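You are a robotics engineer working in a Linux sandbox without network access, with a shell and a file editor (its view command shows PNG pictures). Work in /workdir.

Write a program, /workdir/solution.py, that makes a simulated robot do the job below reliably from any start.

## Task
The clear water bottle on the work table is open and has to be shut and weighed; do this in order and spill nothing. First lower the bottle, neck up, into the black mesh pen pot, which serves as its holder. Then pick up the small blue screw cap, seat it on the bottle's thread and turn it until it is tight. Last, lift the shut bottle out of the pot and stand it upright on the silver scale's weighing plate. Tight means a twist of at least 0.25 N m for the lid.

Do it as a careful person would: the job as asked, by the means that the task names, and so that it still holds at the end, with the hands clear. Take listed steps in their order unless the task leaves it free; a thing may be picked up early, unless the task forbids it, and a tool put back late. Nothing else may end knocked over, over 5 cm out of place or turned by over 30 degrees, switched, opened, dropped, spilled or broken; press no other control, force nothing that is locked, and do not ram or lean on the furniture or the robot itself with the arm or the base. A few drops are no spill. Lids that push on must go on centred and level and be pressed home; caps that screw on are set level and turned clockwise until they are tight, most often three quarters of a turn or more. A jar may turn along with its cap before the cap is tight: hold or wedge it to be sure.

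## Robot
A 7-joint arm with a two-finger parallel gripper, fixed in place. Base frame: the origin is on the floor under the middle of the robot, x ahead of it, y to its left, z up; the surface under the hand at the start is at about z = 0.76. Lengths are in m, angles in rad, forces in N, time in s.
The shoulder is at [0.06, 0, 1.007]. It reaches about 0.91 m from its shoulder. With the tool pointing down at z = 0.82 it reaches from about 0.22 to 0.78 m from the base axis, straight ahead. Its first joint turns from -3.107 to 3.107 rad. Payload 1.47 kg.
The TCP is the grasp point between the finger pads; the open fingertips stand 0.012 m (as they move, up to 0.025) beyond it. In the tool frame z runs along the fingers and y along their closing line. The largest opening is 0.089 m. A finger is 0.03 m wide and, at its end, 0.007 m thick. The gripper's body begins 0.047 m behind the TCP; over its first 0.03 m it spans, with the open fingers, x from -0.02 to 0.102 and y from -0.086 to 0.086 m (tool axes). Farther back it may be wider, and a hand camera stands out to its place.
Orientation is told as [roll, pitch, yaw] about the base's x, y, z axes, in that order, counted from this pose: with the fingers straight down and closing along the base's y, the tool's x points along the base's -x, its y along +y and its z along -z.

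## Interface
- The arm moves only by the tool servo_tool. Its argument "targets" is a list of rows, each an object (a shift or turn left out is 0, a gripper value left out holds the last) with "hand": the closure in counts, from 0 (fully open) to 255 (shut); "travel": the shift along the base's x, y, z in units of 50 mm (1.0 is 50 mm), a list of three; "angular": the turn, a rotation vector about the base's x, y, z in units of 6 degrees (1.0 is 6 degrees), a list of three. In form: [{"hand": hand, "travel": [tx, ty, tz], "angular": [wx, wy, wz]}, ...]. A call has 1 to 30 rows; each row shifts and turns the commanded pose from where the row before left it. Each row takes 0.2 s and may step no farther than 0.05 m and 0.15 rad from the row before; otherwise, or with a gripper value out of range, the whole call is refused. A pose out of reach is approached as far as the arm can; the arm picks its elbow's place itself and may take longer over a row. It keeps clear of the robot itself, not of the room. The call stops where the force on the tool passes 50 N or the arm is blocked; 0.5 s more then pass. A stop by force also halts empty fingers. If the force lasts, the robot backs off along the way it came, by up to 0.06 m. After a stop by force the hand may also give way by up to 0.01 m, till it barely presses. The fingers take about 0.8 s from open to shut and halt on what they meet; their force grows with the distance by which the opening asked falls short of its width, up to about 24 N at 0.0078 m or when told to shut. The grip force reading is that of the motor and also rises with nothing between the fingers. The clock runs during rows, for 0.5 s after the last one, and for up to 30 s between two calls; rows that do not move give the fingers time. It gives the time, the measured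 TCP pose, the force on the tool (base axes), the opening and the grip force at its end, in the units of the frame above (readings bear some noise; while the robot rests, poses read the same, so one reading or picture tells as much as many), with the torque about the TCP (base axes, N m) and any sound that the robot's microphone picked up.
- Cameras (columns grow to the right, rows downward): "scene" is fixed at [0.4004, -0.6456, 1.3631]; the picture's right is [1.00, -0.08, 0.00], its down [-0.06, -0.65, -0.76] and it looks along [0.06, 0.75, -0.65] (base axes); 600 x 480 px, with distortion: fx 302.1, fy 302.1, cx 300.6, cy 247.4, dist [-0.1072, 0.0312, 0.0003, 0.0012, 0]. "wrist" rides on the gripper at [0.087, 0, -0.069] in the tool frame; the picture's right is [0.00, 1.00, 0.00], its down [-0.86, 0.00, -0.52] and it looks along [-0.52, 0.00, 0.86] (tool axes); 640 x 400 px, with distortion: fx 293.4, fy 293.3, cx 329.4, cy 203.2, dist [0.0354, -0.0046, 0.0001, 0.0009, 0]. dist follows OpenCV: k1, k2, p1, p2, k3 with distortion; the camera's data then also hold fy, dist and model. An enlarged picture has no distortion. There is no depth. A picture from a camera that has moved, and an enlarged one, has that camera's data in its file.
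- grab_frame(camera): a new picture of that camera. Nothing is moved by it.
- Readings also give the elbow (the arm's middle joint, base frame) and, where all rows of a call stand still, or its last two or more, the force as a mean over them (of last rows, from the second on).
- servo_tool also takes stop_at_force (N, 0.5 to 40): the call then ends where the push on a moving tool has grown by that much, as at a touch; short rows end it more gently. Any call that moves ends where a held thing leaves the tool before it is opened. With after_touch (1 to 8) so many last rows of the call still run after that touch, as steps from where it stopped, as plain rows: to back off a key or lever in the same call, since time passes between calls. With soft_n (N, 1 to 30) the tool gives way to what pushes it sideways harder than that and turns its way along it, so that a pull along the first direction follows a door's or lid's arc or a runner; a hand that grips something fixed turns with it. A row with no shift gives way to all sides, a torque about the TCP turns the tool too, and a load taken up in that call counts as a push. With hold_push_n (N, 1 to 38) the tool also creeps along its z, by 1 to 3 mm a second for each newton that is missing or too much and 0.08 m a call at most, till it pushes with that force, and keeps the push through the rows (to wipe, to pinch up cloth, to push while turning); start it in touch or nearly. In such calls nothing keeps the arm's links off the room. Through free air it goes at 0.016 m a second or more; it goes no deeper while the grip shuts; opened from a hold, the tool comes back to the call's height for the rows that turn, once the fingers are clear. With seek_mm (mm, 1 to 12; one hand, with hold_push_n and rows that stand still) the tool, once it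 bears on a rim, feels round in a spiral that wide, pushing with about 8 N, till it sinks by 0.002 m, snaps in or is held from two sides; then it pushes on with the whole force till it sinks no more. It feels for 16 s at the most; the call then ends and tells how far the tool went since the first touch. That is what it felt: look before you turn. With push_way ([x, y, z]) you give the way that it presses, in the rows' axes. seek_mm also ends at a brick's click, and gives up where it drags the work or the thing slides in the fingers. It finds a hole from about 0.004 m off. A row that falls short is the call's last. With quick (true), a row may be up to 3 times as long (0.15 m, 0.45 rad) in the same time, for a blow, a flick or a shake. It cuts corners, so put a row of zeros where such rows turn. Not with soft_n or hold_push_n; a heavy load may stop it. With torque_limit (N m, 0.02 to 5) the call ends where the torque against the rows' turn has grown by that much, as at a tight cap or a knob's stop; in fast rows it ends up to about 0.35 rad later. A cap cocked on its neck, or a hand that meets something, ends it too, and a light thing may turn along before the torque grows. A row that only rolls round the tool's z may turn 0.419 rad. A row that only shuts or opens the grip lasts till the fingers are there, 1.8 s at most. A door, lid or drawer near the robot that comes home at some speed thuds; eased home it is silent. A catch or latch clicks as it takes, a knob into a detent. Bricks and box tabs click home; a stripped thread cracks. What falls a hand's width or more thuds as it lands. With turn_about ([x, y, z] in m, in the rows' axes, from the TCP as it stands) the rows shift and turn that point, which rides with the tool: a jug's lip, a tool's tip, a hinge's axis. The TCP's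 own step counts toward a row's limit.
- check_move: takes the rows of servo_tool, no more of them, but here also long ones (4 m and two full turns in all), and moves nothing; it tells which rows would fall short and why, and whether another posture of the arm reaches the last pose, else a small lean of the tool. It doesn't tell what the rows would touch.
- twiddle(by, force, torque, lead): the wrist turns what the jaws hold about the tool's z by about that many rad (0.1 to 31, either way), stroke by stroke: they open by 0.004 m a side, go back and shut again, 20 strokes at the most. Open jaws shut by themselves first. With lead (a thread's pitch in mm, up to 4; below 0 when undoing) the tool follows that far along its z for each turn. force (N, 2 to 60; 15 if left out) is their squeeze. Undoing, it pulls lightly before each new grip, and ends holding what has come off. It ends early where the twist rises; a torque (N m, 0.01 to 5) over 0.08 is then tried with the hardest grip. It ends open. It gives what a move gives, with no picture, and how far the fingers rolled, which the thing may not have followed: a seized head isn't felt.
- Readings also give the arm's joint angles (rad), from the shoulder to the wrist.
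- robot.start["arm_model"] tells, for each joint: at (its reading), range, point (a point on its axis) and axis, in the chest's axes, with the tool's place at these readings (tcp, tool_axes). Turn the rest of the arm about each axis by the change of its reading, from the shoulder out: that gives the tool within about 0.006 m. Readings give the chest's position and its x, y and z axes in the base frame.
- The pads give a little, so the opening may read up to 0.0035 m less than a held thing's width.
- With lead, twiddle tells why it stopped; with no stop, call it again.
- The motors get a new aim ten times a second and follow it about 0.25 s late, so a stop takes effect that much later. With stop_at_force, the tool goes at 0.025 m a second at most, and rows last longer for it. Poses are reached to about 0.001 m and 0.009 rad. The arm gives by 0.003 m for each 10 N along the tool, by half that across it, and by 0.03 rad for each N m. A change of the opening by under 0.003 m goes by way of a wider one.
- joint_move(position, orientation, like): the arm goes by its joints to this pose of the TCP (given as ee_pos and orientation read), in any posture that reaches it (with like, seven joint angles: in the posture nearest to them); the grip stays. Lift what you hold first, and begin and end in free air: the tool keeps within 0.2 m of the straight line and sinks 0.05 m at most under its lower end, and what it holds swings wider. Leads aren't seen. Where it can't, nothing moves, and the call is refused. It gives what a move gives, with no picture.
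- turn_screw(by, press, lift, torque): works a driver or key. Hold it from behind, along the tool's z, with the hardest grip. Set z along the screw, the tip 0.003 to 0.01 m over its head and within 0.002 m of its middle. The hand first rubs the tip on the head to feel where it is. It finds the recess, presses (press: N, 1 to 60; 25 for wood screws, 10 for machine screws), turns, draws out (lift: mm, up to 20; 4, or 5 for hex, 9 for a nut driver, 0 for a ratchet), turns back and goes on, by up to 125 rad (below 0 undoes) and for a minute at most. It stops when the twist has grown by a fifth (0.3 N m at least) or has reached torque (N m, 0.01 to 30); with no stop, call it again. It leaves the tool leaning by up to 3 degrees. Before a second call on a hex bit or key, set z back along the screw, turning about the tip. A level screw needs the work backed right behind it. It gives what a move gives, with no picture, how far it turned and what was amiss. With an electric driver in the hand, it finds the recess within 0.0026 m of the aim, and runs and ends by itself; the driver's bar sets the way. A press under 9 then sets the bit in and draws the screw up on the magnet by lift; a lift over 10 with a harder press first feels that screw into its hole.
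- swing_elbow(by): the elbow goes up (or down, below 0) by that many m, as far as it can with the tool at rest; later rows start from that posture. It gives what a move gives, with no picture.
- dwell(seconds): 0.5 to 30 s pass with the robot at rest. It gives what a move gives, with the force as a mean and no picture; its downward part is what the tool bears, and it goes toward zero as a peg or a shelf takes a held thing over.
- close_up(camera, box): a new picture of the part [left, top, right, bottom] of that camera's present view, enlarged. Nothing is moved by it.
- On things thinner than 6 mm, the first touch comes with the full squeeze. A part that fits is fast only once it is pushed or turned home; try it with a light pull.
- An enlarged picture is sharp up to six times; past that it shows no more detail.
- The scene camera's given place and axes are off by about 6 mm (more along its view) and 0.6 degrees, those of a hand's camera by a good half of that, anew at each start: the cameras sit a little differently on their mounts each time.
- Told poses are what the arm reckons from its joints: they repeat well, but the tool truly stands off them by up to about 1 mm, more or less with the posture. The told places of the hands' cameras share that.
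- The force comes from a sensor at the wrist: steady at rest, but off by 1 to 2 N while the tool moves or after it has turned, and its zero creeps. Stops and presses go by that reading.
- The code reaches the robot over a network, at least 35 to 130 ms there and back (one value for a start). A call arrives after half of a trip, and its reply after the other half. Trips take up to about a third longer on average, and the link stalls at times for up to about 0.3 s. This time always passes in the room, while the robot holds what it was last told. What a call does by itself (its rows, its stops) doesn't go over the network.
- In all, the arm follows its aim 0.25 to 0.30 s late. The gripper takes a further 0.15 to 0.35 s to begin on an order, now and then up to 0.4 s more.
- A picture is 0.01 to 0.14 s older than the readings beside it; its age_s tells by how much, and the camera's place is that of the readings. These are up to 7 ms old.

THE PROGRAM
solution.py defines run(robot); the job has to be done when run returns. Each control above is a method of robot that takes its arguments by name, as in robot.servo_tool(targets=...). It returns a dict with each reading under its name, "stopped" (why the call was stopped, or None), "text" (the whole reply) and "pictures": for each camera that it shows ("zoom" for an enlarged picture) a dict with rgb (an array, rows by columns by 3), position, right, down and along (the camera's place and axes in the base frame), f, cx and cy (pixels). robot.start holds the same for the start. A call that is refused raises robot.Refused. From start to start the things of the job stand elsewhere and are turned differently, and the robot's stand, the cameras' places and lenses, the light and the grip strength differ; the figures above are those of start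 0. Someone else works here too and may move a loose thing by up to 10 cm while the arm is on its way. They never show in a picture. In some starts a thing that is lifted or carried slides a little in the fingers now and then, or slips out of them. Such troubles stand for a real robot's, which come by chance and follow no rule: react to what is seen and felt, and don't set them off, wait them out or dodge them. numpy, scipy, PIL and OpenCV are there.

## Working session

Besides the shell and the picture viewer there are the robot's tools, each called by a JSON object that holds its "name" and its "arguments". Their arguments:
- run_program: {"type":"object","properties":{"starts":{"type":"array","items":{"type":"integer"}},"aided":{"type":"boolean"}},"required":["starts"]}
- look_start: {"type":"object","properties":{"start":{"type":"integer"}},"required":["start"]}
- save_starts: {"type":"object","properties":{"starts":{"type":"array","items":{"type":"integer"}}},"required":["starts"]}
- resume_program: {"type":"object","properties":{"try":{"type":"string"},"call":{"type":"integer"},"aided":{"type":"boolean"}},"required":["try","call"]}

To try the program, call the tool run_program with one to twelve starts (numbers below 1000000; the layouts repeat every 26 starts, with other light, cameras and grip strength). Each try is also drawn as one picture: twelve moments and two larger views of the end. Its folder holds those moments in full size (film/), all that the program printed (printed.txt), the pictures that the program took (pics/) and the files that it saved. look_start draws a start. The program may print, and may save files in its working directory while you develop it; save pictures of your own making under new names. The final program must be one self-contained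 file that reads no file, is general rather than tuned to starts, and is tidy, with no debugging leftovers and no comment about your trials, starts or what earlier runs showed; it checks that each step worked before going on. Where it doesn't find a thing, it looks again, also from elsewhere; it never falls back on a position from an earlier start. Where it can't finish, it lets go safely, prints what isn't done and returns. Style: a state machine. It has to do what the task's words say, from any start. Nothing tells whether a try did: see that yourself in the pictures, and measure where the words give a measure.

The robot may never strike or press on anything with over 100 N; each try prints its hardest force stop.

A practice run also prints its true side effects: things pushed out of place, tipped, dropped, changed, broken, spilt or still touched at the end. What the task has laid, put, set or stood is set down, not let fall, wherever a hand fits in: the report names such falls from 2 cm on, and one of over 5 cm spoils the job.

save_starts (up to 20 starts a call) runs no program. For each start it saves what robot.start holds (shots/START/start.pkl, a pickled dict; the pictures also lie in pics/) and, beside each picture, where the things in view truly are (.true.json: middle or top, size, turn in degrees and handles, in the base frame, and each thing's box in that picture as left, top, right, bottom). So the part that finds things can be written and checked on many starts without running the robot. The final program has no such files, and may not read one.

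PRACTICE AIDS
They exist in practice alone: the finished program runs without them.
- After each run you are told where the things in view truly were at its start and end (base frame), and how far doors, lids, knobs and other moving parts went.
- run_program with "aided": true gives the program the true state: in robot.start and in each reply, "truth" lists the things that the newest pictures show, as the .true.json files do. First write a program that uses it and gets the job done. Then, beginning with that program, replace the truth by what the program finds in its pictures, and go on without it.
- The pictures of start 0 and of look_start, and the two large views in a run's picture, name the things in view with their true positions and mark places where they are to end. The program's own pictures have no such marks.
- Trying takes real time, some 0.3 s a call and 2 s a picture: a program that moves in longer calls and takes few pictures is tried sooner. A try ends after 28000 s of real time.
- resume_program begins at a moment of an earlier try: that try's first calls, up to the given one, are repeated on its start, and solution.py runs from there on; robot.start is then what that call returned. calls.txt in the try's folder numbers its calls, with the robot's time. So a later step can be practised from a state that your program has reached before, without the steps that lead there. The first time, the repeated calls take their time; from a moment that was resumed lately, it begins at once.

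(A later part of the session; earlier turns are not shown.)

```bash
cd /workdir; wc -l final.py; cat lg.sh; cat mk.sh; sed -n 1,420p final.py
```

```text
1103 final.py
#!/bin/bash
# lg.sh run-prefix from-pattern
f=$(ls -d runs/$1* | head -1)/log.txt
sed -n "/${2:-.}/,\$p" $f | sed 's/ o=\[[^]]*\]//; s/; the command.*//; s/: the force on the tool changed by as much as was asked//' | cut -c1-${3:-200}
#!/bin/bash
# dev build: final.py with the trace share exposed + logging wrapper + optional preset
sed 's/^    return foot, share > 0.6/    _S[0]=share\n&/' final.py > solution.py; cat dev.py $1 >> solution.py
"""Stand the open water bottle in the pen pot, screw its cap on, and put it on the scale.

The job is a state machine (class Job). The things are found in the pictures by their
build, and measured closely with the wrist camera right before the hand goes for them.
Every contact is made under a force guard and checked by height, opening or load.
"""

from collections import Counter, defaultdict, namedtuple
from contextlib import suppress
from itertools import combinations

import cv2
import numpy as np
from scipy.optimize import least_squares
from scipy.spatial.transform import Rotation

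UP = np.array([0.0, 0.0, 1.0])
FLAT = np.array([1.0, 1.0, 0.0])

# The robot (m, rad).
SHOULDER = np.array([0.06, 0.0, 1.007])
WRIST_BACK, WRIST_ASIDE = 0.247, 0.076      # the wrist joint, seen from the TCP
WRIST_RANGE = (0.14, 0.630)                 # its usable distance from the shoulder
FINGERTIP = 0.025                           # beyond the TCP, with the fingers nearly shut
FINGER_HALF_WIDTH = 0.015
TOOL_AT_ZERO = np.diag([-1.0, 1.0, -1.0])
HAND_BALLS = np.array([                     # x, y, z and radius, in the tool frame
    [0.087, 0, -0.07, 0.025], [-0.05, 0, -0.10, 0.03], [0, 0.06, -0.04, 0.026],
    [0, -0.06, -0.04, 0.026], [0, 0.033, 0.005, 0.018], [0, -0.033, 0.005, 0.018],
    [0, 0, -0.10, 0.055], [0, 0, -0.17, 0.045], [0, 0, -0.25, 0.05]])
NECK_WIDTHS, CAP_WIDTHS = (0.022, 0.036), (0.028, 0.035)       # openings that tell of a hold
OPEN, AROUND, LOOSE, ON_TOP, SHUT = 0, 100, 130, 188, 255      # closures, in counts

# The things (m): heights above the foot of each, and what they stand on.
TABLE = 0.76
POT_FLOOR = TABLE + 0.004
PAN = TABLE + 0.018
POT_RIM = TABLE + 0.098
POT_RADIUS, SCALE_RADIUS = 0.041, 0.13
CAP_RADIUS, CAP_HEIGHT = 0.016, 0.013
NECK_GRIP = 0.189                           # where the fingertips take the bottle
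LIP = 0.213
CAP_SEATED = 0.2066                         # the cap's lower edge, set on the thread
CAP_TOP = 0.2165                            # its top, screwed down
THREAD_LEAD = 0.003 / (2 * np.pi)           # per rad
CLEAR = TABLE + 0.27                        # the empty hand passes over everything
CARRY = POT_RIM + 0.025                     # the foot of a carried bottle

TIPPING_LEANS = np.radians([-25, 55])       # between these the hand stays clear of the table
SNUG, TIGHT, TWIST_MARGIN = 0.09, 0.25, 0.06       # N m
LIGHT_PUSH, HARD_PUSH = 14.0, 44.5          # N on the cap, to keep the bottle from turning along


class Setback(Exception):
    """A step did not work out; the job takes stock and tries again."""


class OutOfReach(Setback):
    """The arm could not take a pose."""


class Slip(Setback):
    """The robot stopped because what it held has left the fingers."""


# ---------------------------------------------------------------- geometry

def turn(vector):
    return Rotation.from_rotvec(vector).as_matrix()


def turn_between(first, second):
    return Rotation.from_matrix(second @ first.T).as_rotvec()


def level(angle):
    return np.array([np.cos(angle), np.sin(angle), 0.0])


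def azimuth(point):
    return np.arctan2(point[1] - SHOULDER[1], point[0] - SHOULDER[0])


def gap(first, second):
    return np.linalg.norm((first - second) * FLAT)


def at_height(point, z):
    return np.array([point[0], point[1], z])


def tool_axes(heading, lean):
    """The fingers point down, leaning toward the heading; the camera is on that side."""
    x = np.cos(lean) * level(heading) + np.sin(lean) * UP
    z = np.sin(lean) * level(heading) - np.cos(lean) * UP
    return np.column_stack([x, np.cross(z, x), z])


def placing(tool_point, target, axes):
    """The pose with these axes that brings a point of the tool frame to the target."""
    return target - axes @ tool_point, axes


def in_reach(position, axes):
    z = axes[:, 2]
    wrist = position - WRIST_BACK * z - SHOULDER
    along = wrist @ z
    across = np.linalg.norm(wrist - along * z)
    return WRIST_RANGE[0] < np.hypot(along, across - WRIST_ASIDE) < WRIST_RANGE[1]


def least_lean(targets, ahead=FINGERTIP, swivel=0.0):
    """The least lean at which the point that far ahead of the TCP reaches all targets."""
    for lean in np.radians(np.arange(0, 61, 2)):
        if all(in_reach(*placing(ahead * UP, target, tool_axes(azimuth(target) + swivel, lean)))
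               for target in targets):
            return lean
    raise OutOfReach("a thing is out of reach")


def pointing(target, distance):
    """A pose whose fingers point at the target from that far, clear of all things."""
    distance = max(distance, CLEAR - target[2])
    axes = tool_axes(azimuth(target), least_lean([target], distance))
    position = target - distance * axes[:, 2]
    return at_height(position, max(position[2], CLEAR)), axes


def clearance(position, axes, top, radius):
    """How far the hand keeps from an upright cylinder with that top and radius."""
    offsets = position + HAND_BALLS[:, :3] @ axes.T - top
    return (np.maximum(np.linalg.norm(offsets * FLAT, axis=1) - radius, offsets[:, 2]) - HAND_BALLS[:, 3]).min()


# ---------------------------------------------------------------- pictures

class View:
    """A picture, split into lightness and two hues, with the camera that took it."""

    def __init__(self, picture, mount=np.zeros(6)):
        self.told_position = np.array(picture["position"], float)
        self.told_axes = np.array([picture[key] for key in ("right", "down", "along")], float)
        self.focal = np.array([picture["f"], picture.get("fy", picture["f"])], float)
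        self.middle = np.array([picture["cx"], picture["cy"]], float)
        self.lens = picture.get("dist")
        self.remount(mount)
        red, green, blue = np.log(np.asarray(picture["rgb"], np.float32) + 12).transpose(2, 0, 1)
        self.size = np.array(red.shape[::-1])
        self.light, self.blue, self.green = (
            image - np.median(image) for image in ((red + green + blue) / 3, blue - red, green - red))

    def remount(self, mount):
        """Correct the told camera by a shift and a turn in its own axes."""
        self.position = self.told_position + mount[:3] @ self.told_axes
        self.axes = turn(mount[3:]) @ self.told_axes

    def local(self, points):
        return (points - self.position) @ self.axes.T

    def project(self, points):
        local = self.local(points)
        depth = np.maximum(local[..., 2], 1e-3)
        x, y = (np.clip(local[..., k] / depth, -1.6, 1.6) for k in (0, 1))
        if self.lens is not None:
            k1, k2, p1, p2, k3 = self.lens
            r2 = x * x + y * y
            gain = 1 + r2 * (k1 + r2 * (k2 + r2 * k3))
            x, y = (x * gain + 2 * p1 * x * y + p2 * (r2 + 2 * x * x),
                    y * gain + 2 * p2 * x * y + p1 * (r2 + 2 * y * y))
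        return np.stack([x, y], -1) * self.focal + self.middle

    def shows(self, points):
        pixels = self.project(points)
        return np.all((pixels > 4) & (pixels < self.size - 5), -1)


def sample(image, pixels):
    return cv2.remap(image, pixels.astype(np.float32), None, cv2.INTER_LINEAR,
                     borderMode=cv2.BORDER_REPLICATE)


def blurred(image, sigma):
    return cv2.GaussianBlur(image, (0, 0), sigma)


class Plan:
    """A view laid out on level planes over a place; level circles are round there."""

    STEP = 0.002

    def __init__(self, view, place, reach):
        self.view, self.base = view, place[2]
        ticks = np.arange(-reach, reach, self.STEP)
        self.xy = np.dstack(np.meshgrid(ticks, ticks)) + place[:2]

    def points(self, height):
        return np.dstack([self.xy, np.full(self.xy.shape[:2], self.base + height)])

    def lay(self, image, height):
        return sample(image, self.view.project(self.points(height)))

    def band(self, laid, inner, outer):
        """The mean over a ring round each point."""
        n = int(outer / self.STEP) + 1
        radius = np.hypot(*np.mgrid[-n:n + 1, -n:n + 1]) * self.STEP
        inside = np.minimum(outer - radius, radius - inner if inner else 1)
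        kernel = np.clip(inside / self.STEP + 0.5, 0, 1).astype(np.float32)
        return cv2.filter2D(laid, -1, kernel / kernel.sum(), borderType=cv2.BORDER_REPLICATE)

    def contrast(self, image, height, ring, *others):
        """By how much one ring round each point stands out from all the others."""
        laid = self.lay(image, height)
        rest = np.max([self.band(laid, *other) for other in others], axis=0)
        return np.maximum(self.band(laid, *ring) - rest, 0)

    def peaks(self, score, height, count=3):
        score = score * self.view.shows(self.points(height))
        top = (score >= cv2.dilate(score, np.ones((15, 15)))) & (score > 0)
        values, places = score[top], self.xy[top]
        return [(values[k], at_height(places[k], self.base)) for k in np.argsort(-values)[:count]]


def spot_cap(plan):
    """A small, deep blue disc."""
    blue = np.clip(plan.view.blue, 0.2, 1.0)
    return plan.peaks(plan.contrast(blue, 0.010, (0, 0.014), (0.022, 0.032)), 0.010)


def spot_bottle(plan):
    """A hollow blue ring, with the streaky neck above it and the greyish water below."""
    view = plan.view
    ring = plan.contrast(np.clip(view.blue, 0, 0.7), 0.199, (0.0125, 0.0165), (0.019, 0.023), (0, 0.008))
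    water = plan.contrast(np.clip(view.blue, -0.1, 0.25), 0.138, (0, 0.028), (0.035, 0.045))
    streaks = np.minimum(np.abs(view.light - blurred(view.light, 1.5)), 0.1)
    neck = plan.contrast(streaks, 0.207, (0.008, 0.016), (0.020, 0.028))
    return plan.peaks(np.cbrt(ring * water * neck), 0.199)


def spot_shut_bottle(plan):
    """The cap's blue disc, at the height of the bottle's top."""
    blue = np.clip(plan.view.blue, 0.2, 1.0)
    return plan.peaks(plan.contrast(blue, 0.208, (0, 0.014), (0.023, 0.030)), 0.208)


def spot_pot(plan):
    """A dark floor with a dark rim above it."""
    dark = np.clip(-plan.view.light, 0, 1.0)
    floor = plan.contrast(dark, 0.004, (0, 0.034), (0.046, 0.056))
    rim = plan.contrast(dark, 0.096, (0.037, 0.041), (0.044, 0.048))
    return plan.peaks(np.sqrt(floor * rim), 0.05)


def frame(middle, half, corner, count):
    """Points on the straight sides of a rectangle, and their normals, as complex numbers."""
    along = np.linspace(-1, 1, count)
    upright, across = half.real + 1j * along * (half.imag - corner), along * (half.real - corner) + 1j * half.imag
    return middle + np.concatenate([upright, -upright, across, -across]), np.repeat([1, 1j], 2 * count)


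def spot_scale(plan):
    """The edges of a plate, a display and a round, dark button; gives the middle of the pan."""
    view, button = plan.view, 0.055 - 0.104j
    plate, display = frame(-0.018j, 0.0845 + 0.1095j, 0.02, 12), frame(-0.104j, 0.031 + 0.012j, 0.004, 5)

    # The squared slope tells the direction of an edge, whichever of its sides is the brighter.
    laid = [blurred(plan.lay(image, 0), 0.7) for image in (view.light, 0.7 * view.blue, view.green)]
    slopes = np.array([cv2.Sobel(image, -1, 1, 0) + 1j * cv2.Sobel(image, -1, 0, 1) for image in laid])
    power, shown = (np.abs(slopes) ** 2).sum(0), view.shows(plan.points(0))
    if not shown.any():
        return []
    edges = (slopes ** 2).sum(0) * shown / (power + max(4 * np.median(power[shown]), 1e-3))
    edges = np.dstack([edges.real, edges.imag]).astype(np.float32)

    y, x = np.mgrid[-7:8, -7:8] * plan.STEP
    ring = np.exp(-((np.hypot(x, y) - 0.0095) / 0.002) ** 2)
    ring = ring / ring.sum() * np.exp(2j * np.arctan2(y, x))
    roundness = cv2.filter2D(edges[..., 0], -1, ring.real) + cv2.filter2D(edges[..., 1], -1, ring.imag)
    darkness = np.minimum(10 * plan.contrast(-view.light, 0, (0, 0.009), (0.012, 0.016)), 1)
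    edges = blurred(edges, 1.0)
    spins = np.exp(1j * np.radians(np.arange(0, 360, 1.5)))[:, None]

    def agreement(pans, points, normals):
        cells = (pans + points * spins - complex(*plan.xy[0, 0])) / plan.STEP
        found = sample(edges, np.dstack([cells.real, cells.imag])) @ [1, 1j]
        return np.maximum((found / (normals * spins) ** 2).real.mean(1), 0)

    fits = []
    for likeness, seed in plan.peaks(darkness * roundness, 0, 30):
        pans = complex(*seed[:2]) - button * spins
        score = agreement(pans, *plate) * np.sqrt(agreement(pans, *display) * likeness)
        pan = pans[score.argmax(), 0]
        fits.append((score.max(), np.array([pan.real, pan.imag, plan.base])))
    return sorted(fits, key=lambda fit: -fit[0])[:3]


# A kind of thing: its finder, the score that is sure, the height of its foot on the
# table, the level circles (radius, height) whose hull is its outline in a picture, and the
# side on which that outline is clear (1: toward the camera, -1: away from it, 0: all round).
Kind = namedtuple("Kind", "name spot sure_score base circles side")
BOTTLE = Kind("bottle", spot_bottle, 0.045, TABLE, ((0.0156, 0.1982), (0.0158, 0.1987)), 1)
SHUT_BOTTLE = Kind("shut bottle", spot_shut_bottle, 0.3, TABLE, ((0.0157, 0.1983), (0.0151, 0.2135)), -1)
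CAP = Kind("cap", spot_cap, 0.45, TABLE, ((0.0159, 0.0), (0.0151, 0.0105)), 0)
UPTURNED_CAP = CAP._replace(circles=((0.0157, 0.0112),))
POT = Kind("pot", spot_pot, 0.48, TABLE, ((0.0397, 0.0), (0.0409, 0.096)), -1)
SCALE = Kind("scale", spot_scale, 0.27, PAN, ((0.1, 0.0),), 0)

CIRCLE = np.array([level(angle) for angle in np.radians(np.arange(0, 360, 1.5))])
OUTWARD = CIRCLE[::4, :2]


def middle_of(kind, foot):
    return foot + UP * np.mean([height for _, height in kind.circles])


def trace(view, kind, guess, slack):
    """Fit the outline of a thing to the edges in an enlarged view.

    Returns the place of its foot, and whether most of the outline lies on an edge.
    The height of the foot is held to that of the guess within about the slack.
    """
    image = blurred(np.clip(-view.light, -0.2, 1.2) if kind.name == POT.name else np.clip(view.blue, 0, 1.2), 1.0)
    model = np.concatenate([CIRCLE * radius + UP * height for radius, height in kind.circles])
    foot = guess
    for width in (0.0025, 0.0015, 0.001, 0.0007):
        pixels = view.project(foot + model)
        outermost = (pixels @ OUTWARD.T).argmax(0)
        ray = view.position - middle_of(kind, foot)
        clear = kind.side * CIRCLE[outermost % len(CIRCLE)] @ ray > -0.13 * ray[2]
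        used = clear & view.shows(foot + model[outermost])
        if used.sum() < 20:
            return foot, False
        points, normals, starts = model[outermost[used]], OUTWARD[used], pixels[outermost[used]]
        scale = view.focal[0] / view.local(middle_of(kind, foot))[2]
        steps = np.arange(-int(width * scale) - 3, int(width * scale) + 4)
        profile = sample(image, starts[:, None] + steps[:, None] * normals[:, None])
        drop = cv2.blur(profile[:, :-4] - profile[:, 4:], (3, 1))
        edges = starts + steps[2 + drop.argmax(1), None] * normals
        weight = np.clip(drop.max(1) / 0.3, 0, 1)

        def misses(place):
            return ((view.project(place + points) - edges) * normals).sum(1) / scale

        def costs(place):
            return np.append(np.arctan(misses(place) / 0.0004) * weight, (place[2] - guess[2]) / slack)

        foot = least_squares(costs, foot, x_scale=0.001).x
    share = np.mean((np.abs(misses(foot)) < 0.0005) & (weight > 0.25))
    return foot, share > 0.6 and abs(foot[2] - guess[2]) < 0.012


def is_upturned(view, foot):
    """Whether the cap shows a narrow rim round a dark hollow, and not its even top."""
    def rings(radii):
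        return sample(view.light, view.project(foot + UP * CAP_HEIGHT + radii[:, None, None] * CIRCLE))
    return np.median(rings(np.linspace(0.0125, 0.0145, 5)).max(0) - rings(np.linspace(0.009, 0.0115, 6)).min(0)) > 0.65


class Eyes:
    """The wrist camera, with the correction of its mount."""

    def __init__(self, robot):
        self.robot = robot
        self.mount = np.zeros(6)
        self.calibrated = False
        self.zoom = None            # the last enlarged view
        self.upturned = False       # whether it showed the cap with its hollow up

    def look(self):
        return View(self.robot.grab_frame(camera="wrist")["pictures"]["wrist"], self.mount)

    def spot(self, view, kind, near, reach=0.2):
        """The likeliest places of a thing, each with its score as a share of a sure one."""
        return [(score / kind.sure_score, foot) for score, foot in kind.spot(Plan(view, near, reach))]

    def enlarge(self, view, kind, foot):
        middle = middle_of(kind, foot)
        radius = 2.0 * max(radius for radius, _ in kind.circles)
        half = np.clip(view.focal[0] * radius / view.local(middle)[2], 34, 190) * np.array([1.6, 1])
        corner = np.clip(view.project(middle) - half, 0, view.size - 2 * half)
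        box = [int(value) for value in (*corner, *(corner + 2 * half))]
        self.zoom = View(self.robot.close_up(camera="wrist", box=box)["pictures"]["zoom"], self.mount)
        return self.zoom

    def measure(self, kind, near):
        """The foot of the thing, if it stands within about 0.15 m of that place, else None."""
        view, slack = self.look(), 0.0007 if self.calibrated else 0.004
        if kind is SCALE:
            return next((foot for score, foot in self.spot(view, kind, near, 0.3) if score > 1), None)
        for score, guess in self.spot(view, kind, near):
            if score > 0.5:
                foot, fits = trace(self.enlarge(view, kind, guess), kind, guess, slack)
                self.upturned = kind is CAP and is_upturned(self.zoom, foot)
                if self.upturned:
                    foot, fits = trace(self.zoom, UPTURNED_CAP, guess, slack)
                if fits:
                    return foot
        return None

    def calibrate(self, sightings):
        """Find the mount that makes all (view, point) sightings of the bottle's ring agree."""
        seen = [(view, view.local(point)) for view, point in sightings]
        first = at_height(sightings[0][1], middle_of(BOTTLE, UP * TABLE)[2])

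        def costs(values):
            mount, shift = values[:6], values[6:]
            rows = [mount / np.repeat([0.003, 0.005], 3), [shift[2] / 0.0007]]
            for view, local in seen:
                view.remount(mount)
                miss, ray = view.local(first + shift) - local, local / np.linalg.norm(local)
                rows += [np.cross(miss, ray) / 0.0003, [miss @ ray / 0.001]]
            return np.concatenate(rows)

        fit = least_squares(costs, np.zeros(9), x_scale=0.001)
        if np.abs(fit.fun).max() > 4:
            raise Setback("the looks at the bottle don't agree")
        self.mount, self.calibrated = fit.x[:6], True


# ---------------------------------------------------------------- motion
```

```bash
cd /workdir; sed -n 420,1150p final.py
```

```text
def eased(count):
    u = np.linspace(0, 1, count + 1)[1:]
    return 0.4 * u + 0.6 * u * u * (3 - 2 * u)


def row_count(distance, angle, speed, spin):
    return int(max(2, np.ceil(distance / speed / 0.2), np.ceil(angle / spin / 0.2)))


class Arm:
    """Moves the tool to absolute poses, keeping track of the commanded one."""

    def __init__(self, robot):
        self.robot = robot
        self.reading = robot.start
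        self.position, self.axes = self.measured()

    def measured(self):
        axes = Rotation.from_euler("xyz", self.reading["orientation"]).as_matrix() @ TOOL_AT_ZERO
        return np.array(self.reading["ee_pos"], float), axes

    def point(self, tool_point):
        position, axes = self.measured()
        return position + axes @ tool_point

    def follow(self, poses, hand=None, **guards):
        """Go through the poses. True if one of the guards ended the move."""
        for first in range(0, len(poses), 30):
            rows, start = [], self.position
            for position, axes in poses[first:first + 30]:
                rows.append({"travel": ((position - self.position) / 0.05).tolist(),
                             "angular": (np.degrees(turn_between(self.axes, axes)) / 6).tolist(),
                             **({} if hand is None else {"hand": hand})})
                self.position, self.axes = position, axes
            self.reading = self.robot.servo_tool(targets=rows, **guards)
            why = self.reading["stopped"]
            if not why:
                if "out of reach" in self.reading["text"]:
                    self.position, self.axes = self.measured()
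                    raise OutOfReach("a pose is out of reach")
                continue
            if "line" in why:
                way = (self.position - start) / np.linalg.norm(self.position - start)
                self.position = start + way * ((self.measured()[0] - start) @ way)
            else:
                self.position, self.axes = self.measured()
            if guards and "asked" in why:
                return True
            raise (Slip if "left the tool" in why else Setback)(why)
        return False

    def leg(self, start, end, speed, spin, pivot):
        """Poses that take a point of the tool frame along a straight line."""
        first, last = (position + axes @ pivot for position, axes in (start, end))
        twist = turn_between(start[1], end[1])
        count = row_count(np.linalg.norm(end[0] - start[0]), np.linalg.norm(twist), speed, spin)
        return [placing(pivot, first + k * (last - first), turn(k * twist) @ start[1]) for k in eased(count)]

    def line(self, position, axes=None, speed=0.1, spin=0.5, pivot=np.zeros(3), **options):
        end = position, self.axes if axes is None else axes
        return self.follow(self.leg((self.position, self.axes), end, speed, spin, pivot), **options)

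    def shift(self, by, **options):
        return self.line(self.position + by, **options)

    def swing(self, position, axes, speed=0.16, hand=None):
        """Go round the base to a pose in free air, and make sure of being there."""
        def polar(position, axes):
            angle = azimuth(position)
            twist = turn_between(tool_axes(0, 0), turn(-angle * UP) @ axes)
            return np.array([gap(position, SHOULDER), angle, position[2], *twist])

        start, end = polar(self.position, self.axes), polar(position, axes)
        change = end - start
        distance = np.linalg.norm(change[:3] * [1, max(start[0], end[0]), 1])
        count = row_count(distance, abs(change[1]) + np.linalg.norm(change[3:]), speed, 0.55)
        poses = [(at_height(SHOULDER + radius * level(angle), z), turn(angle * UP) @ turn(twist) @ tool_axes(0, 0))
                 for radius, angle, z, *twist in start + eased(count)[:, None] * change]
        self.follow(poses, hand)
        for _ in range(3):
            if self.is_at(position, axes):
                return
            self.position, self.axes = self.measured()
            self.line(position, axes)
        raise OutOfReach("the arm does not reach its pose")

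    def approach(self, position, axes, speed=0.16):
        """Swing toward a pose for a look; it will do to get as near as the arm can."""
        with suppress(OutOfReach):
            self.swing(position, axes, speed)

    def is_at(self, position, axes):
        now = self.measured()
        return np.linalg.norm(now[0] - position) < 0.006 and np.linalg.norm(turn_between(now[1], axes)) < 0.03

    def repose(self, position, axes):
        """Go by the joints to a pose, into the plain posture with the elbow up. False if refused."""
        angles = Rotation.from_matrix(axes @ TOOL_AT_ZERO).as_euler("xyz")
        try:
            self.reading = self.robot.joint_move(position=position.tolist(), orientation=angles.tolist(),
                                                 like=[float(azimuth(position)), -0.5, 0, 1.8, 0, 1.2, 0])
        except self.robot.Refused:
            return False
        self.position, self.axes = (position, axes) if self.is_at(position, axes) else self.measured()
        return True

    def rise(self, z=CLEAR, **options):
        """Go up to that height at least, drawing in as far as the arm's reach demands."""
        position = at_height(self.position, max(z, self.position[2]))
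        while not in_reach(position, self.axes) and gap(position, SHOULDER) > 0.4:
            position = position - 0.005 * level(azimuth(position))
        if options or self.position[2] < z:
            self.line(position, **options)

    def hand(self, closure):
        """Set the fingers; returns their opening."""
        self.follow([(self.position, self.axes)], closure)
        return self.reading["opening"]

    def push(self):
        """The upward force on the tool, at rest."""
        self.reading = self.robot.dwell(seconds=0.5)
        return self.reading["contact_force"][2]

    def twist(self):
        """The torque about the vertical that opposes a clockwise turn, as last read."""
        return self.reading["torque"][2]

    def lower(self, depth, force=3.0):
        """Go down by that much at most. True if something was touched."""
        return self.shift(-depth * UP, speed=0.05, stop_at_force=force)


# ---------------------------------------------------------------- the job

class Job:
    """The state machine. Each state is a method that returns the name of the next one."""

    STEPS = ("the bottle is not in the pot", "the cap is not on its thread", "the cap is not run down",
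             "the cap is not tight", "the bottle is not on the scale")
    MOST_VISITS = 10

    def __init__(self, robot):
        self.robot = robot
        self.arm, self.eyes = Arm(robot), Eyes(robot)
        self.done = 0               # how many of the STEPS are behind
        self.places = {}            # the foot of each thing, where it was last seen
        self.not_at = defaultdict(list)     # where each was looked for in vain
        self.first_places = []      # where the things stood at first; the table lies between these
        self.held = None            # the name of the thing in the hand
        self.held_foot = None       # its foot, in the tool frame
        self.lean = 0.0             # the lean of the tool that keeps it upright
        self.home = None            # the pose in which it was taken
        self.empty_push = 0.0       # the force reading just before it was taken
        self.cap_seen = None        # the held cap's foot as the camera sees it, in the tool frame
        self.cap_place = None       # the cap's lower edge, as it was set on the thread
        self.turned = 0.0           # how far it has been turned since
        self.visits = Counter()

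    def run(self):
        state = "survey"
        while state != "end":
            self.visits[state] += 1
            if self.visits[state] > self.MOST_VISITS * (3 if state in ("survey", "recover") else 1):
                break
            try:
                state = getattr(self, state)()
            except (Setback, self.robot.Refused) as setback:
                print(f"{state}: {setback}")
                state = "recover"
        self.finish()

    def finish(self):
        try:
            self.let_go()
        except (Setback, self.robot.Refused) as setback:
            print(f"could not get clear: {setback}")
        if self.done < len(self.STEPS):
            print("Not done: " + "; ".join(self.STEPS[self.done:]) + ".")
        else:
            print("Done: the bottle is shut tight and stands on the scale.")

    # -- finding things

    def wanted(self):
        """The things whose places the rest of the job needs from a survey."""
        return {0: (BOTTLE, POT, CAP, SCALE), 1: (CAP,), 4: (SHUT_BOTTLE, SCALE)}.get(self.done, ())

    def note(self, view, kinds, best):
        for kind in kinds:
            for score, foot in self.eyes.spot(view, kind, at_height(SHOULDER, kind.base), 0.96):
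                ruled_out = score < 1 and any(gap(foot, place) < 0.03 for place in self.not_at[kind.name])
                if score > best.get(kind.name, (0.6, None))[0] and not ruled_out:
                    best[kind.name] = score, foot

    def survey(self):
        """Look over the table from above, from one place after another, till all is seen."""
        kinds, best = self.wanted(), {}
        hints = list(self.places.values())
        if not hints:
            rough = {}
            for picture in self.robot.start["pictures"].values():
                self.note(View(picture), (POT, CAP, SCALE), rough)
            hints = [foot for score, foot in rough.values() if score > 1] or [self.arm.position]
        middle = np.clip(np.mean([azimuth(hint) for hint in hints]), -1.0, 1.2)
        posed = False
        for radius, z, lean in ((0.38, 1.28, 0.62), (0.46, 1.22, 0.9), (0.36, 1.18, 0.3)):
            for aside in (0, 0.35, -0.35, -0.7, 0.7):
                heading = np.clip(middle + aside, -1.3, 1.55)
                pose = at_height(SHOULDER + radius * level(heading), z), tool_axes(heading, lean)
                posed = posed or self.arm.repose(*pose)
                if not self.arm.is_at(*pose):
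                    self.arm.approach(*pose)
                self.note(self.eyes.look(), kinds, best)
                sure = all(score > 1 for score, _ in best.values())
                if len(best) == len(kinds) and (aside == 0.7 or aside and sure):
                    self.places.update({name: foot for name, (_, foot) in best.items()})
                    for name in best.keys() - {POT.name, SCALE.name}:
                        self.places[name] = self.footing(self.places[name])
                    self.first_places = self.first_places or list(self.places.values())
                    return self.next_step()
        missing = [kind.name for kind in kinds if kind.name not in best]
        raise Setback("not found: " + ", ".join(missing))

    def footing(self, place):
        """That place, at the height of what a thing stands on there."""
        for kind, radius, z in ((POT, 0.03, POT_FLOOR), (SCALE, 0.085, PAN)):
            if gap(place, self.places[kind.name]) < radius:
                return at_height(place, z)
        return at_height(place, TABLE)

    def next_step(self):
        if not self.eyes.calibrated:
            return "calibrate"
        return ("take_bottle", "take_cap", "run_down", "tighten", "take_shut_bottle")[self.done]

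    def find(self, kind, poses_for):
        """Measure a thing from the poses that its last place suggests, following it if it has moved."""
        for _ in range(4):
            last = self.places[kind.name]
            for pose in filter(lambda pose: in_reach(*pose), poses_for(last)):
                self.arm.approach(*pose, speed=0.12 if self.held else 0.16)
                foot = self.eyes.measure(kind, last)
                if foot is not None:
                    break
            else:
                self.not_at[kind.name].append(last)
                raise Setback(f"the {kind.name} is not where it was")
            foot = self.places[kind.name] = at_height(foot, last[2])
            if gap(foot, last) < 0.015:
                return foot
        raise Setback(f"the {kind.name} does not keep its place")

    def inspect(self, kind, farther=0.0):
        """Find a thing from close by, with the empty hand."""
        def poses_for(foot):
            for distance, roll in ((0.13, 0), (0.22, 0.7), (0.22, -0.7)):
                position, axes = pointing(middle_of(kind, foot), distance + farther)
                yield position, axes @ turn(roll * UP)
        return self.find(kind, poses_for)

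    def beside(self, kind, aside):
        """Find a thing past the carried bottle, which is held about that far to its side."""
        def poses_for(foot):
            radius = gap(foot, SHOULDER)
            side = np.copysign(aside, azimuth(self.arm.position) - azimuth(foot))
            for share, outward, higher in ((1, 0.025, 0), (1.3, 0, 0), (-1, 0.025, 0), (1, -0.05, 0.06)):
                heading = azimuth(foot) + share * side / radius
                yield self.holding_at(at_height(SHOULDER + (radius + outward) * level(heading), CARRY + higher))
        return self.find(kind, poses_for)

    def calibrate(self):
        """Look at the bottle's ring from several sides to learn how the camera sits on the hand."""
        foot, sightings = self.inspect(BOTTLE), []
        for distance, roll in ((0.21, 0), (0.11, -1.4), (0.11, 1.4), (0.11, 0)):
            position, axes = pointing(middle_of(BOTTLE, foot), distance)
            self.arm.approach(position, axes @ turn(roll * UP))
            seen = self.eyes.measure(BOTTLE, foot)
            if seen is not None:
                sightings.append((self.eyes.zoom, middle_of(BOTTLE, seen)))
        if len(sightings) < 3:
            raise Setback("the bottle's ring is not seen well")
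        self.eyes.calibrate(sightings)
        return self.next_step()

    # -- holding things

    def holding_at(self, foot, swivel=0.0, extra_lean=0.0):
        """The pose that has the held thing's foot at that place."""
        return placing(self.held_foot, foot, tool_axes(azimuth(foot) + swivel, self.lean + extra_lean))

    def take(self, name, foot, lean, widths):
        """Shut the fingers on a thing and check its width."""
        self.empty_push = self.arm.push()
        self.held, self.lean, self.home = name, lean, (self.arm.position, self.arm.axes)
        position, axes = self.arm.measured()
        self.held_foot = axes.T @ (foot - position)
        if not widths[0] < self.arm.hand(SHUT) < widths[1]:
            self.release()
            raise Setback(f"the {name} is not between the fingers")

    def release(self):
        self.arm.hand(AROUND)
        self.held = None
        self.arm.rise(self.arm.position[2] + 0.04, speed=0.06)
        self.arm.rise(hand=OPEN)

    def bears_bottle(self):
        return self.arm.push() < self.empty_push - 2.0
< truncated lines 311-396 >
...ke(self, lean):
        """How far the tool can swivel to either side over the bottle."""
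        top = self.places[BOTTLE.name] + UP * LIP
        for swivel in (1.2, 0.9):
            if in_reach(*placing(FINGERTIP * UP, top, tool_axes(azimuth(top) + swivel, lean))):
                return swivel
        return 0.6

    def room(self, poses):
        """How far the hand keeps from the bottle and the scale in these poses, up to an ample 0.03 m."""
        bottle, pan = self.places[BOTTLE.name] + UP * LIP, self.places[SCALE.name]
        return min(min(clearance(*pose, bottle, POT_RADIUS), clearance(*pose, pan, SCALE_RADIUS) + 0.015, 0.03)
                   for pose in poses)

    def cap_grip(self, foot, leans):
        """The room, pose and lean of the best way to hold the cap at a place; None if there is none."""
        options = []
        for lean in leans:
            x = -FINGER_HALF_WIDTH * np.sin(lean)
            height = 0.002 + (x + FINGER_HALF_WIDTH) * np.sin(lean)
            for swivel in np.radians(np.arange(-135, 136, 15)):
                position, axes = placing(np.array([x, 0, FINGERTIP]), foot + height * UP,
                                         tool_axes(azimuth(foot) + swivel, lean))
                room = self.room([(position, axes)])
                if room > 0 and all(in_reach(position + UP * rise, axes) for rise in (0, 0.06, 0.12, 0.25)):
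                    options.append((room - 0.003 * abs(swivel) - 0.05 * lean, (position, axes), lean))
        return max(options, key=lambda option: option[0], default=None)

    def tipping(self, foot):
        """The room and heading of the best way to tip the cap over at a place; None if there is none."""
        options = []
        for swivel in np.radians(np.arange(-120, 121, 15)):
            heading = azimuth(foot) + swivel
            poses = [placing(FINGERTIP * UP, foot + rise * UP, tool_axes(heading, lean))
                     for lean in np.linspace(*TIPPING_LEANS, 5) for rise in (0.005, 0.04)]
            if self.room(poses) > 0.01 and all(in_reach(*pose) for pose in poses):
                options.append((self.room(poses) - 0.003 * abs(swivel), heading))
        return max(options, default=None)

    def reach_for_cap(self, plan):
        """Hover over the cap and take a last look. Returns its foot, and the pose and lean to grip it."""
        for _ in range(4):
            foot = self.places[CAP.name]
            way = plan(foot)
            if way is None:
                raise Setback("the hand cannot get at the cap")
            _, (position, axes), lean = way
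            self.arm.rise()
            self.arm.swing(at_height(position, CLEAR), axes, hand=AROUND)
            self.arm.line(position + 0.05 * UP, speed=0.14)
            seen = self.eyes.measure(CAP, foot)
            if seen is None:
                raise Setback("the cap is not where it was")
            moved = (seen - foot) * FLAT
            self.places[CAP.name] = foot + moved
            if np.linalg.norm(moved) < 0.008:
                return foot + moved, (position + moved, axes), lean
        raise Setback("the cap does not keep its place")

    def grip_cap(self, leans):
        foot, (position, _), lean = self.reach_for_cap(lambda foot: self.cap_grip(foot, leans))
        self.arm.line(position + 0.02 * UP)
        if self.arm.lower(0.02, force=4.0):
            raise Setback("the fingers met something on the way to the cap")
        self.take(CAP.name, foot, lean, CAP_WIDTHS)

    def take_cap(self):
        foot = self.inspect(CAP)
        if self.eyes.upturned:
            return "turn_cap_over" if self.tipping(foot) else "move_cap"
        leans = self.screwing_lean() + np.radians([0, 6, 12])
        if not self.cap_grip(foot, leans):
            return "move_cap"
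        self.grip_cap(leans)
        self.cap_seen = self.see_held_cap()
        self.arm.shift(0.03 * UP, speed=0.05)
        self.arm.rise(CLEAR + 0.02)
        return "seat_cap"

    def move_cap(self):
        """Take the cap from a cramped place and put it where the hand has room."""
        self.grip_cap(np.radians(np.arange(0, 46, 5)))
        options = []
        for first, second in combinations(self.first_places, 2):
            for share in (0.2, 0.35, 0.5, 0.65, 0.8):
                place = at_height(first + share * (second - first), TABLE)
                grip, tipping = self.cap_grip(place, [self.lean]), self.tipping(place)
                if grip and tipping and gap(place, self.places[SCALE.name]) > SCALE_RADIUS + 0.05:
                    options.append((grip[0] + tipping[0] - 0.02 * gap(place, self.arm.position), place, grip[1]))
        if not options:
            raise Setback("there is no free place for the cap")
        _, self.places[CAP.name], self.home = max(options, key=lambda option: option[0])
        self.let_go()
        return "take_cap"

    def turn_cap_over(self):
        """Tip the upturned cap onto its side, grip it afresh, and tip it on to lie top up."""
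        def plan(foot):
            way = self.tipping(foot)
            return way and (way[0], placing(FINGERTIP * UP, foot, tool_axes(way[1], 0)), 0)

        foot, (_, axes), _ = self.reach_for_cap(plan)
        back, forth = (axes @ turn([0, lean, 0]) for lean in TIPPING_LEANS)
        for middle, pinch in ((CAP_HEIGHT / 2, [0.003, 0, FINGERTIP - 0.0005]),
                              (CAP_RADIUS, [-0.003, 0, FINGERTIP - 0.004])):
            pinch, above = np.array(pinch), foot + 0.03 * UP
            self.arm.line(*placing(pinch, above, self.arm.axes), pivot=pinch)
            self.arm.line(*placing(pinch, above, back), pivot=pinch)
            self.arm.lower(0.03 - middle, force=4.0)
            if not CAP_WIDTHS[0] < self.arm.hand(SHUT) < CAP_WIDTHS[1]:
                raise Setback("the cap is not between the fingers")
            self.arm.line(*placing(pinch, above, back), speed=0.05)
            self.arm.line(*placing(pinch, above, forth), pivot=pinch)
            self.arm.lower(0.03)
            self.arm.hand(LOOSE)
        self.arm.shift(0.05 * UP, hand=AROUND)
        self.arm.line(self.arm.position, axes)
        self.arm.rise(hand=OPEN)
        return "take_cap"

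    def see_held_cap(self):
        """Where the camera sees the cap's foot, in the tool frame."""
        zoom = self.eyes.enlarge(self.eyes.look(), CAP, self.arm.point(self.held_foot))
        for slid in (0, 0.004, 0.008):
            cap, fits = trace(zoom, CAP, self.arm.point(self.held_foot) - slid * UP, 0.004)
            if fits:
                position, axes = self.arm.measured()
                return axes.T @ (cap - position)
        raise Setback("the cap is not seen in the fingers")

    def line_up(self, swivel):
        """Hold the cap next to the neck and see if it has slid. Returns the bottle's foot."""
        def poses_for(foot):
            axes = tool_axes(azimuth(foot) + swivel, self.lean)
            for back, up in ((0.045, 0.02), (0.06, 0.05)):
                yield placing(self.held_foot, foot + UP * (LIP + up) - back * level(azimuth(foot) + swivel), axes)

        foot = self.find(BOTTLE, poses_for)
        seen = self.see_held_cap()
        if np.linalg.norm(seen - self.cap_seen) > 0.001:
            self.held_foot, self.cap_seen = self.held_foot + seen - self.cap_seen, seen
        return foot

    def seat_cap(self):
        """Hook the tilted cap over the lip, level it, and feel whether the thread takes it."""
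        swivel, tilt, unslid = self.half_stroke(self.lean), np.radians(14), self.held_foot
        for offset in (0, 0, 0.0015, -0.0015, 0.003, -0.003):
            foot = self.line_up(swivel)
            heading = azimuth(foot) + swivel
            lip = foot + UP * LIP + offset * level(heading)
            poses = [(self.arm.position, self.arm.axes)]
            for ahead, up, extra, speed in ((-0.004, 0.014, tilt, 0.05), (-0.004, 0.0005, tilt, 0.015),
                                            (0.002, 0.0005, tilt, 0.008), (0.002, -0.003, 0, 0.008),
                                            (0, -0.0035, 0, 0.008)):
                pose = placing(self.held_foot, lip + ahead * level(heading) + up * UP,
                               tool_axes(heading, self.lean + extra))
                poses += self.arm.leg(poses[-1], pose, speed, 0.25, self.held_foot) + [pose]
            self.arm.follow(poses[1:])
            self.arm.lower(0.009)
            cap = self.arm.point(self.held_foot)
            if cap[2] - foot[2] < (CAP_SEATED + LIP) / 2:
                self.turned = self.stroke(cap, swivel)
                self.arm.line(*self.holding_at(cap + 0.006 * UP, -swivel), speed=0.02)
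                if self.bears_bottle():
                    self.arm.lower(0.012)
                    self.arm.hand(LOOSE)
                    self.held, self.held_foot, self.done = None, unslid, 2
                    self.places[SHUT_BOTTLE.name] = foot
                    self.cap_place = cap
                    return "run_down"
            self.arm.shift(0.03 * UP, speed=0.04)
        raise Setback("the cap does not take the thread")

    def stroke(self, cap, swivel, **guards):
        """Turn the gripped cap clockwise under a light push. Returns by how much the tool turned."""
        zero, depth = self.arm.reading["contact_force"][2], 0.008
        self.arm.line(*self.holding_at(cap - depth * UP, swivel), speed=0.02)
        depth *= np.clip(LIGHT_PUSH / max(self.arm.reading["contact_force"][2] - zero, 1), 0.8, 2.2)
        self.arm.line(*self.holding_at(cap - depth * UP, swivel), speed=0.02)
        before = self.arm.measured()[1]
        self.arm.follow([self.holding_at(cap - (depth + 2 * k * swivel * THREAD_LEAD) * UP, swivel * (1 - 2 * k))
                         for k in eased(row_count(0, 2 * swivel, 1, 0.4))], **guards)
        return -turn_between(before, self.arm.measured()[1])[2]

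    def run_down(self):
        """Run the cap down its thread, stroke by stroke, till it is snug."""
        swivel, place = self.half_stroke(self.lean), self.cap_place
        for _ in range(10):
            self.arm.line(*self.holding_at(place, swivel), pivot=self.held_foot)
            if not CAP_WIDTHS[0] < self.arm.hand(SHUT) < CAP_WIDTHS[1]:
                raise Setback("the cap is not between the fingers")
            turned = self.stroke(place, swivel, torque_limit=SNUG)
            snug = bool(self.arm.reading["stopped"])
            self.turned += turned
            place = at_height(place, self.arm.point(self.held_foot)[2])
            self.arm.line(*placing(self.held_foot, place, self.arm.axes), speed=0.02)
            self.arm.hand(LOOSE)
            if self.turned > 6.3 or (snug and self.turned > 4.1):
                break
        self.release()
        self.done = 3
        return "tighten"

    def tighten(self):
        """Press the fingertips on the cap, which brakes the bottle in the pot, and turn it tight."""
        foot = self.inspect(SHUT_BOTTLE)
        lean = least_lean([foot + UP * (CAP_TOP + 0.015)], swivel=0.3)
        tips = np.array([-0.014 if lean else 0, 0, FINGERTIP])
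        top = foot + UP * CAP_TOP
        self.arm.swing(*placing(tips, top + 0.015 * UP, tool_axes(azimuth(foot) + 0.25, lean)), hand=ON_TOP)
        self.arm.hand(ON_TOP)
        zero, no_twist = self.arm.push(), self.arm.twist()
        if not self.arm.lower(0.024) or abs(self.arm.point(tips)[2] - top[2]) > 0.004:
            raise Setback("the fingertips did not find the top of the cap")
        position, axes = self.arm.position, self.arm.axes
        share = self.bear_down(tips, top, axes, zero) / HARD_PUSH
        give, bend = (self.arm.position - position) / share, turn_between(axes, self.arm.axes) / share

        def pressing(load, angle):
            spin = turn(-angle * UP)
            return top + spin @ (position - top) + load * give, turn(load * bend) @ spin @ axes

        def wind(first, last, **guards):
            loads, start = np.linspace(share, 1, 5), first + 0.004     # the first row tells the way of the turn
            angles = np.linspace(start, last, row_count(0, last - first, 1, 0.14) + 1)
            return self.arm.follow([pressing(load, start) for load in loads]
                                   + [pressing(1, angle) for angle in (start, *angles, last, last)]
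                                   + [pressing(load, last) for load in loads[-2::-1]], **guards)

        wind(0, 0.36)
        self.arm.push()
        left_over = np.clip(self.arm.twist() - no_twist, -0.05, 0.12)
        if wind(0.36, 0.56, torque_limit=float(TIGHT + TWIST_MARGIN / self.visits["tighten"] - left_over)):
            self.done = 4
        self.lift_off()
        return self.next_step()

    def bear_down(self, tips, top, axes, zero):
        """Press moderately, correcting the arm's drift under the load. Returns the push."""
        for _ in range(6):
            position, now = self.arm.measured()
            push = self.arm.reading["contact_force"][2] - zero
            deeper = min(0.009, 0.0008 * (26 - push), 0.028 - np.linalg.norm(position - self.arm.position))
            drift, bend = (top - self.arm.point(tips)) * FLAT, turn_between(now, axes)
            if deeper < 0.002 and np.linalg.norm(drift) < 0.0008 and np.linalg.norm(bend) < 0.006:
                break
            target = self.arm.position + self.arm.axes @ tips + drift - deeper * UP
            self.arm.line(*placing(tips, target, turn(bend) @ self.arm.axes), speed=0.02, pivot=tips)
        push = self.arm.push() - zero
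        if push < 15:
            raise Setback("the fingertips do not bear on the cap")
        return push

    def lift_off(self):
        """Raise the fingertips from the cap; the robot may take that for a lost hold and stop."""
        position, axes = self.arm.measured()
        try:
            self.arm.line(position + 0.012 * UP, axes, speed=0.04)
        except Slip:
            self.arm.line(position + 0.012 * UP, axes, speed=0.04)
        self.arm.rise(hand=OPEN)

    # -- the bottle is weighed

    def take_shut_bottle(self):
        self.take_by_neck(SHUT_BOTTLE, self.places[SCALE.name])
        return "onto_scale"

    def onto_scale(self):
        pan = self.beside(SCALE, 0.15)
        self.arm.swing(*self.holding_at(at_height(pan, CARRY)), speed=0.12)
        self.arm.line(*self.holding_at(pan + 0.04 * UP), speed=0.08)
        if not -0.006 < self.set_down(PAN) < 0.025:
            raise Setback("the bottle did not come to rest on the pan")
        self.release()
        self.places[SHUT_BOTTLE.name] = pan
        return "check"

    def check(self):
        """See that the bottle stands upright on the middle of the pan."""
        foot = self.inspect(SHUT_BOTTLE)
        if gap(foot, self.inspect(SCALE, farther=0.2)) > 0.03:
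            raise Setback("the bottle does not stand on the middle of the pan")
        self.done = 5
        return "end"


def run(robot):
    Job(robot).run()
```

```bash
cd /workdir; sed -n 722,820p final.py
```

```text
    def release(self):
        self.arm.hand(AROUND)
        self.held = None
        self.arm.rise(self.arm.position[2] + 0.04, speed=0.06)
        self.arm.rise(hand=OPEN)

    def bears_bottle(self):
        return self.arm.push() < self.empty_push - 2.0

    def set_down(self, z):
        """Lower the held thing till it rests, on a surface at about that height or above it.

        Returns by how much its foot is higher than that.
        """
        height = self.arm.point(self.held_foot)[2] - z
        for _ in range(5):
            touched = self.arm.lower(height + 0.008)
            before, height = height, self.arm.point(self.held_foot)[2] - z
            if not touched or height < 0.003 or before - height < 0.001:
                break
        return height

    def let_go(self):
        """Put what is held back where it was taken, and get clear."""
        if self.held and self.arm.reading["opening"] > 0.02:
            position, axes = self.home
            rest = (position + axes @ self.held_foot)[2]
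            lifted = position + UP * (0.25 if self.held == CAP.name else CARRY - rest)
            for aside in (0, 0.1, -0.1):
                place = lifted + aside * level(azimuth(position) + np.pi / 2)
                if gap(self.arm.position, place) > 0.01:
                    self.arm.rise(place[2])
                    self.arm.swing(place, axes, speed=0.12)
                if self.set_down(min(rest, TABLE)) < 0.03:
                    break
        if self.held or self.arm.reading["opening"] < 0.08:
            self.release()
        self.arm.rise(CLEAR + 0.05)

    def recover(self):
        self.let_go()
        return "survey" if self.wanted() else self.next_step()

    def take_by_neck(self, kind, goal):
        """Grip the bottle at its neck, with a lean that reaches the goal too, and lift it."""
        foot = self.inspect(kind)
        beyond = goal + 0.04 * level(azimuth(goal))
        lean = least_lean([at_height(place, CARRY + NECK_GRIP) for place in (foot, beyond)])
        tips = np.array([-0.012 * np.sin(lean), 0, FINGERTIP])

        def over(foot, height):
            return placing(tips, foot + UP * (NECK_GRIP + height), tool_axes(azimuth(foot), lean))

        foot = self.find(kind, lambda foot: [over(foot, 0.06)])
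        self.arm.line(*over(foot, 0.035), hand=AROUND)
        if self.arm.lower(0.035, force=4.0):
            raise Setback("the fingers met something on the way to the neck")
        self.take(kind.name, foot, lean, NECK_WIDTHS)
        self.arm.shift(0.015 * UP, speed=0.03)
        if not self.bears_bottle():
            raise Setback("the bottle did not come up with the hand")
        self.arm.shift((CARRY - self.arm.point(self.held_foot)[2]) * UP, speed=0.06)

    # -- the bottle goes into the pot

    def take_bottle(self):
        self.take_by_neck(BOTTLE, self.places[POT.name])
        return "into_pot"

    def into_pot(self):
        for outward in (0, 0.003, -0.003, 0.006, -0.006):
            pot = self.beside(POT, 0.12)
            over = at_height(pot + outward * level(azimuth(pot)), CARRY)
            self.arm.swing(*self.holding_at(over), speed=0.08)
            if self.set_down(POT_FLOOR) < 0.03:
                break
            self.arm.line(*self.holding_at(over), speed=0.05)
        else:
            raise Setback("the bottle does not go into the pot")
        self.release()
        self.places[BOTTLE.name] = at_height(pot, POT_FLOOR)
        foot = self.inspect(BOTTLE)
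        if any(score > 1 and gap(seen, foot) > 0.03 for score, seen in self.eyes.spot(self.eyes.look(), POT, pot)):
            raise Setback("the bottle does not stand in the pot")
        self.done = 1
        return "take_cap"

    # -- the cap goes on

    def screwing_lean(self):
        top = self.places[BOTTLE.name] + UP * (LIP + 0.02)
        return least_lean([top], swivel=0.6)

    def half_stroke(self, lean):
        """How far the tool can swivel to either side over the bottle."""
        top = self.places[BOTTLE.name] + UP * LIP
        for swivel in (1.2, 0.9):
            if in_reach(*placing(FINGERTIP * UP, top, tool_axes(azimuth(top) + swivel, lean))):
                return swivel
```

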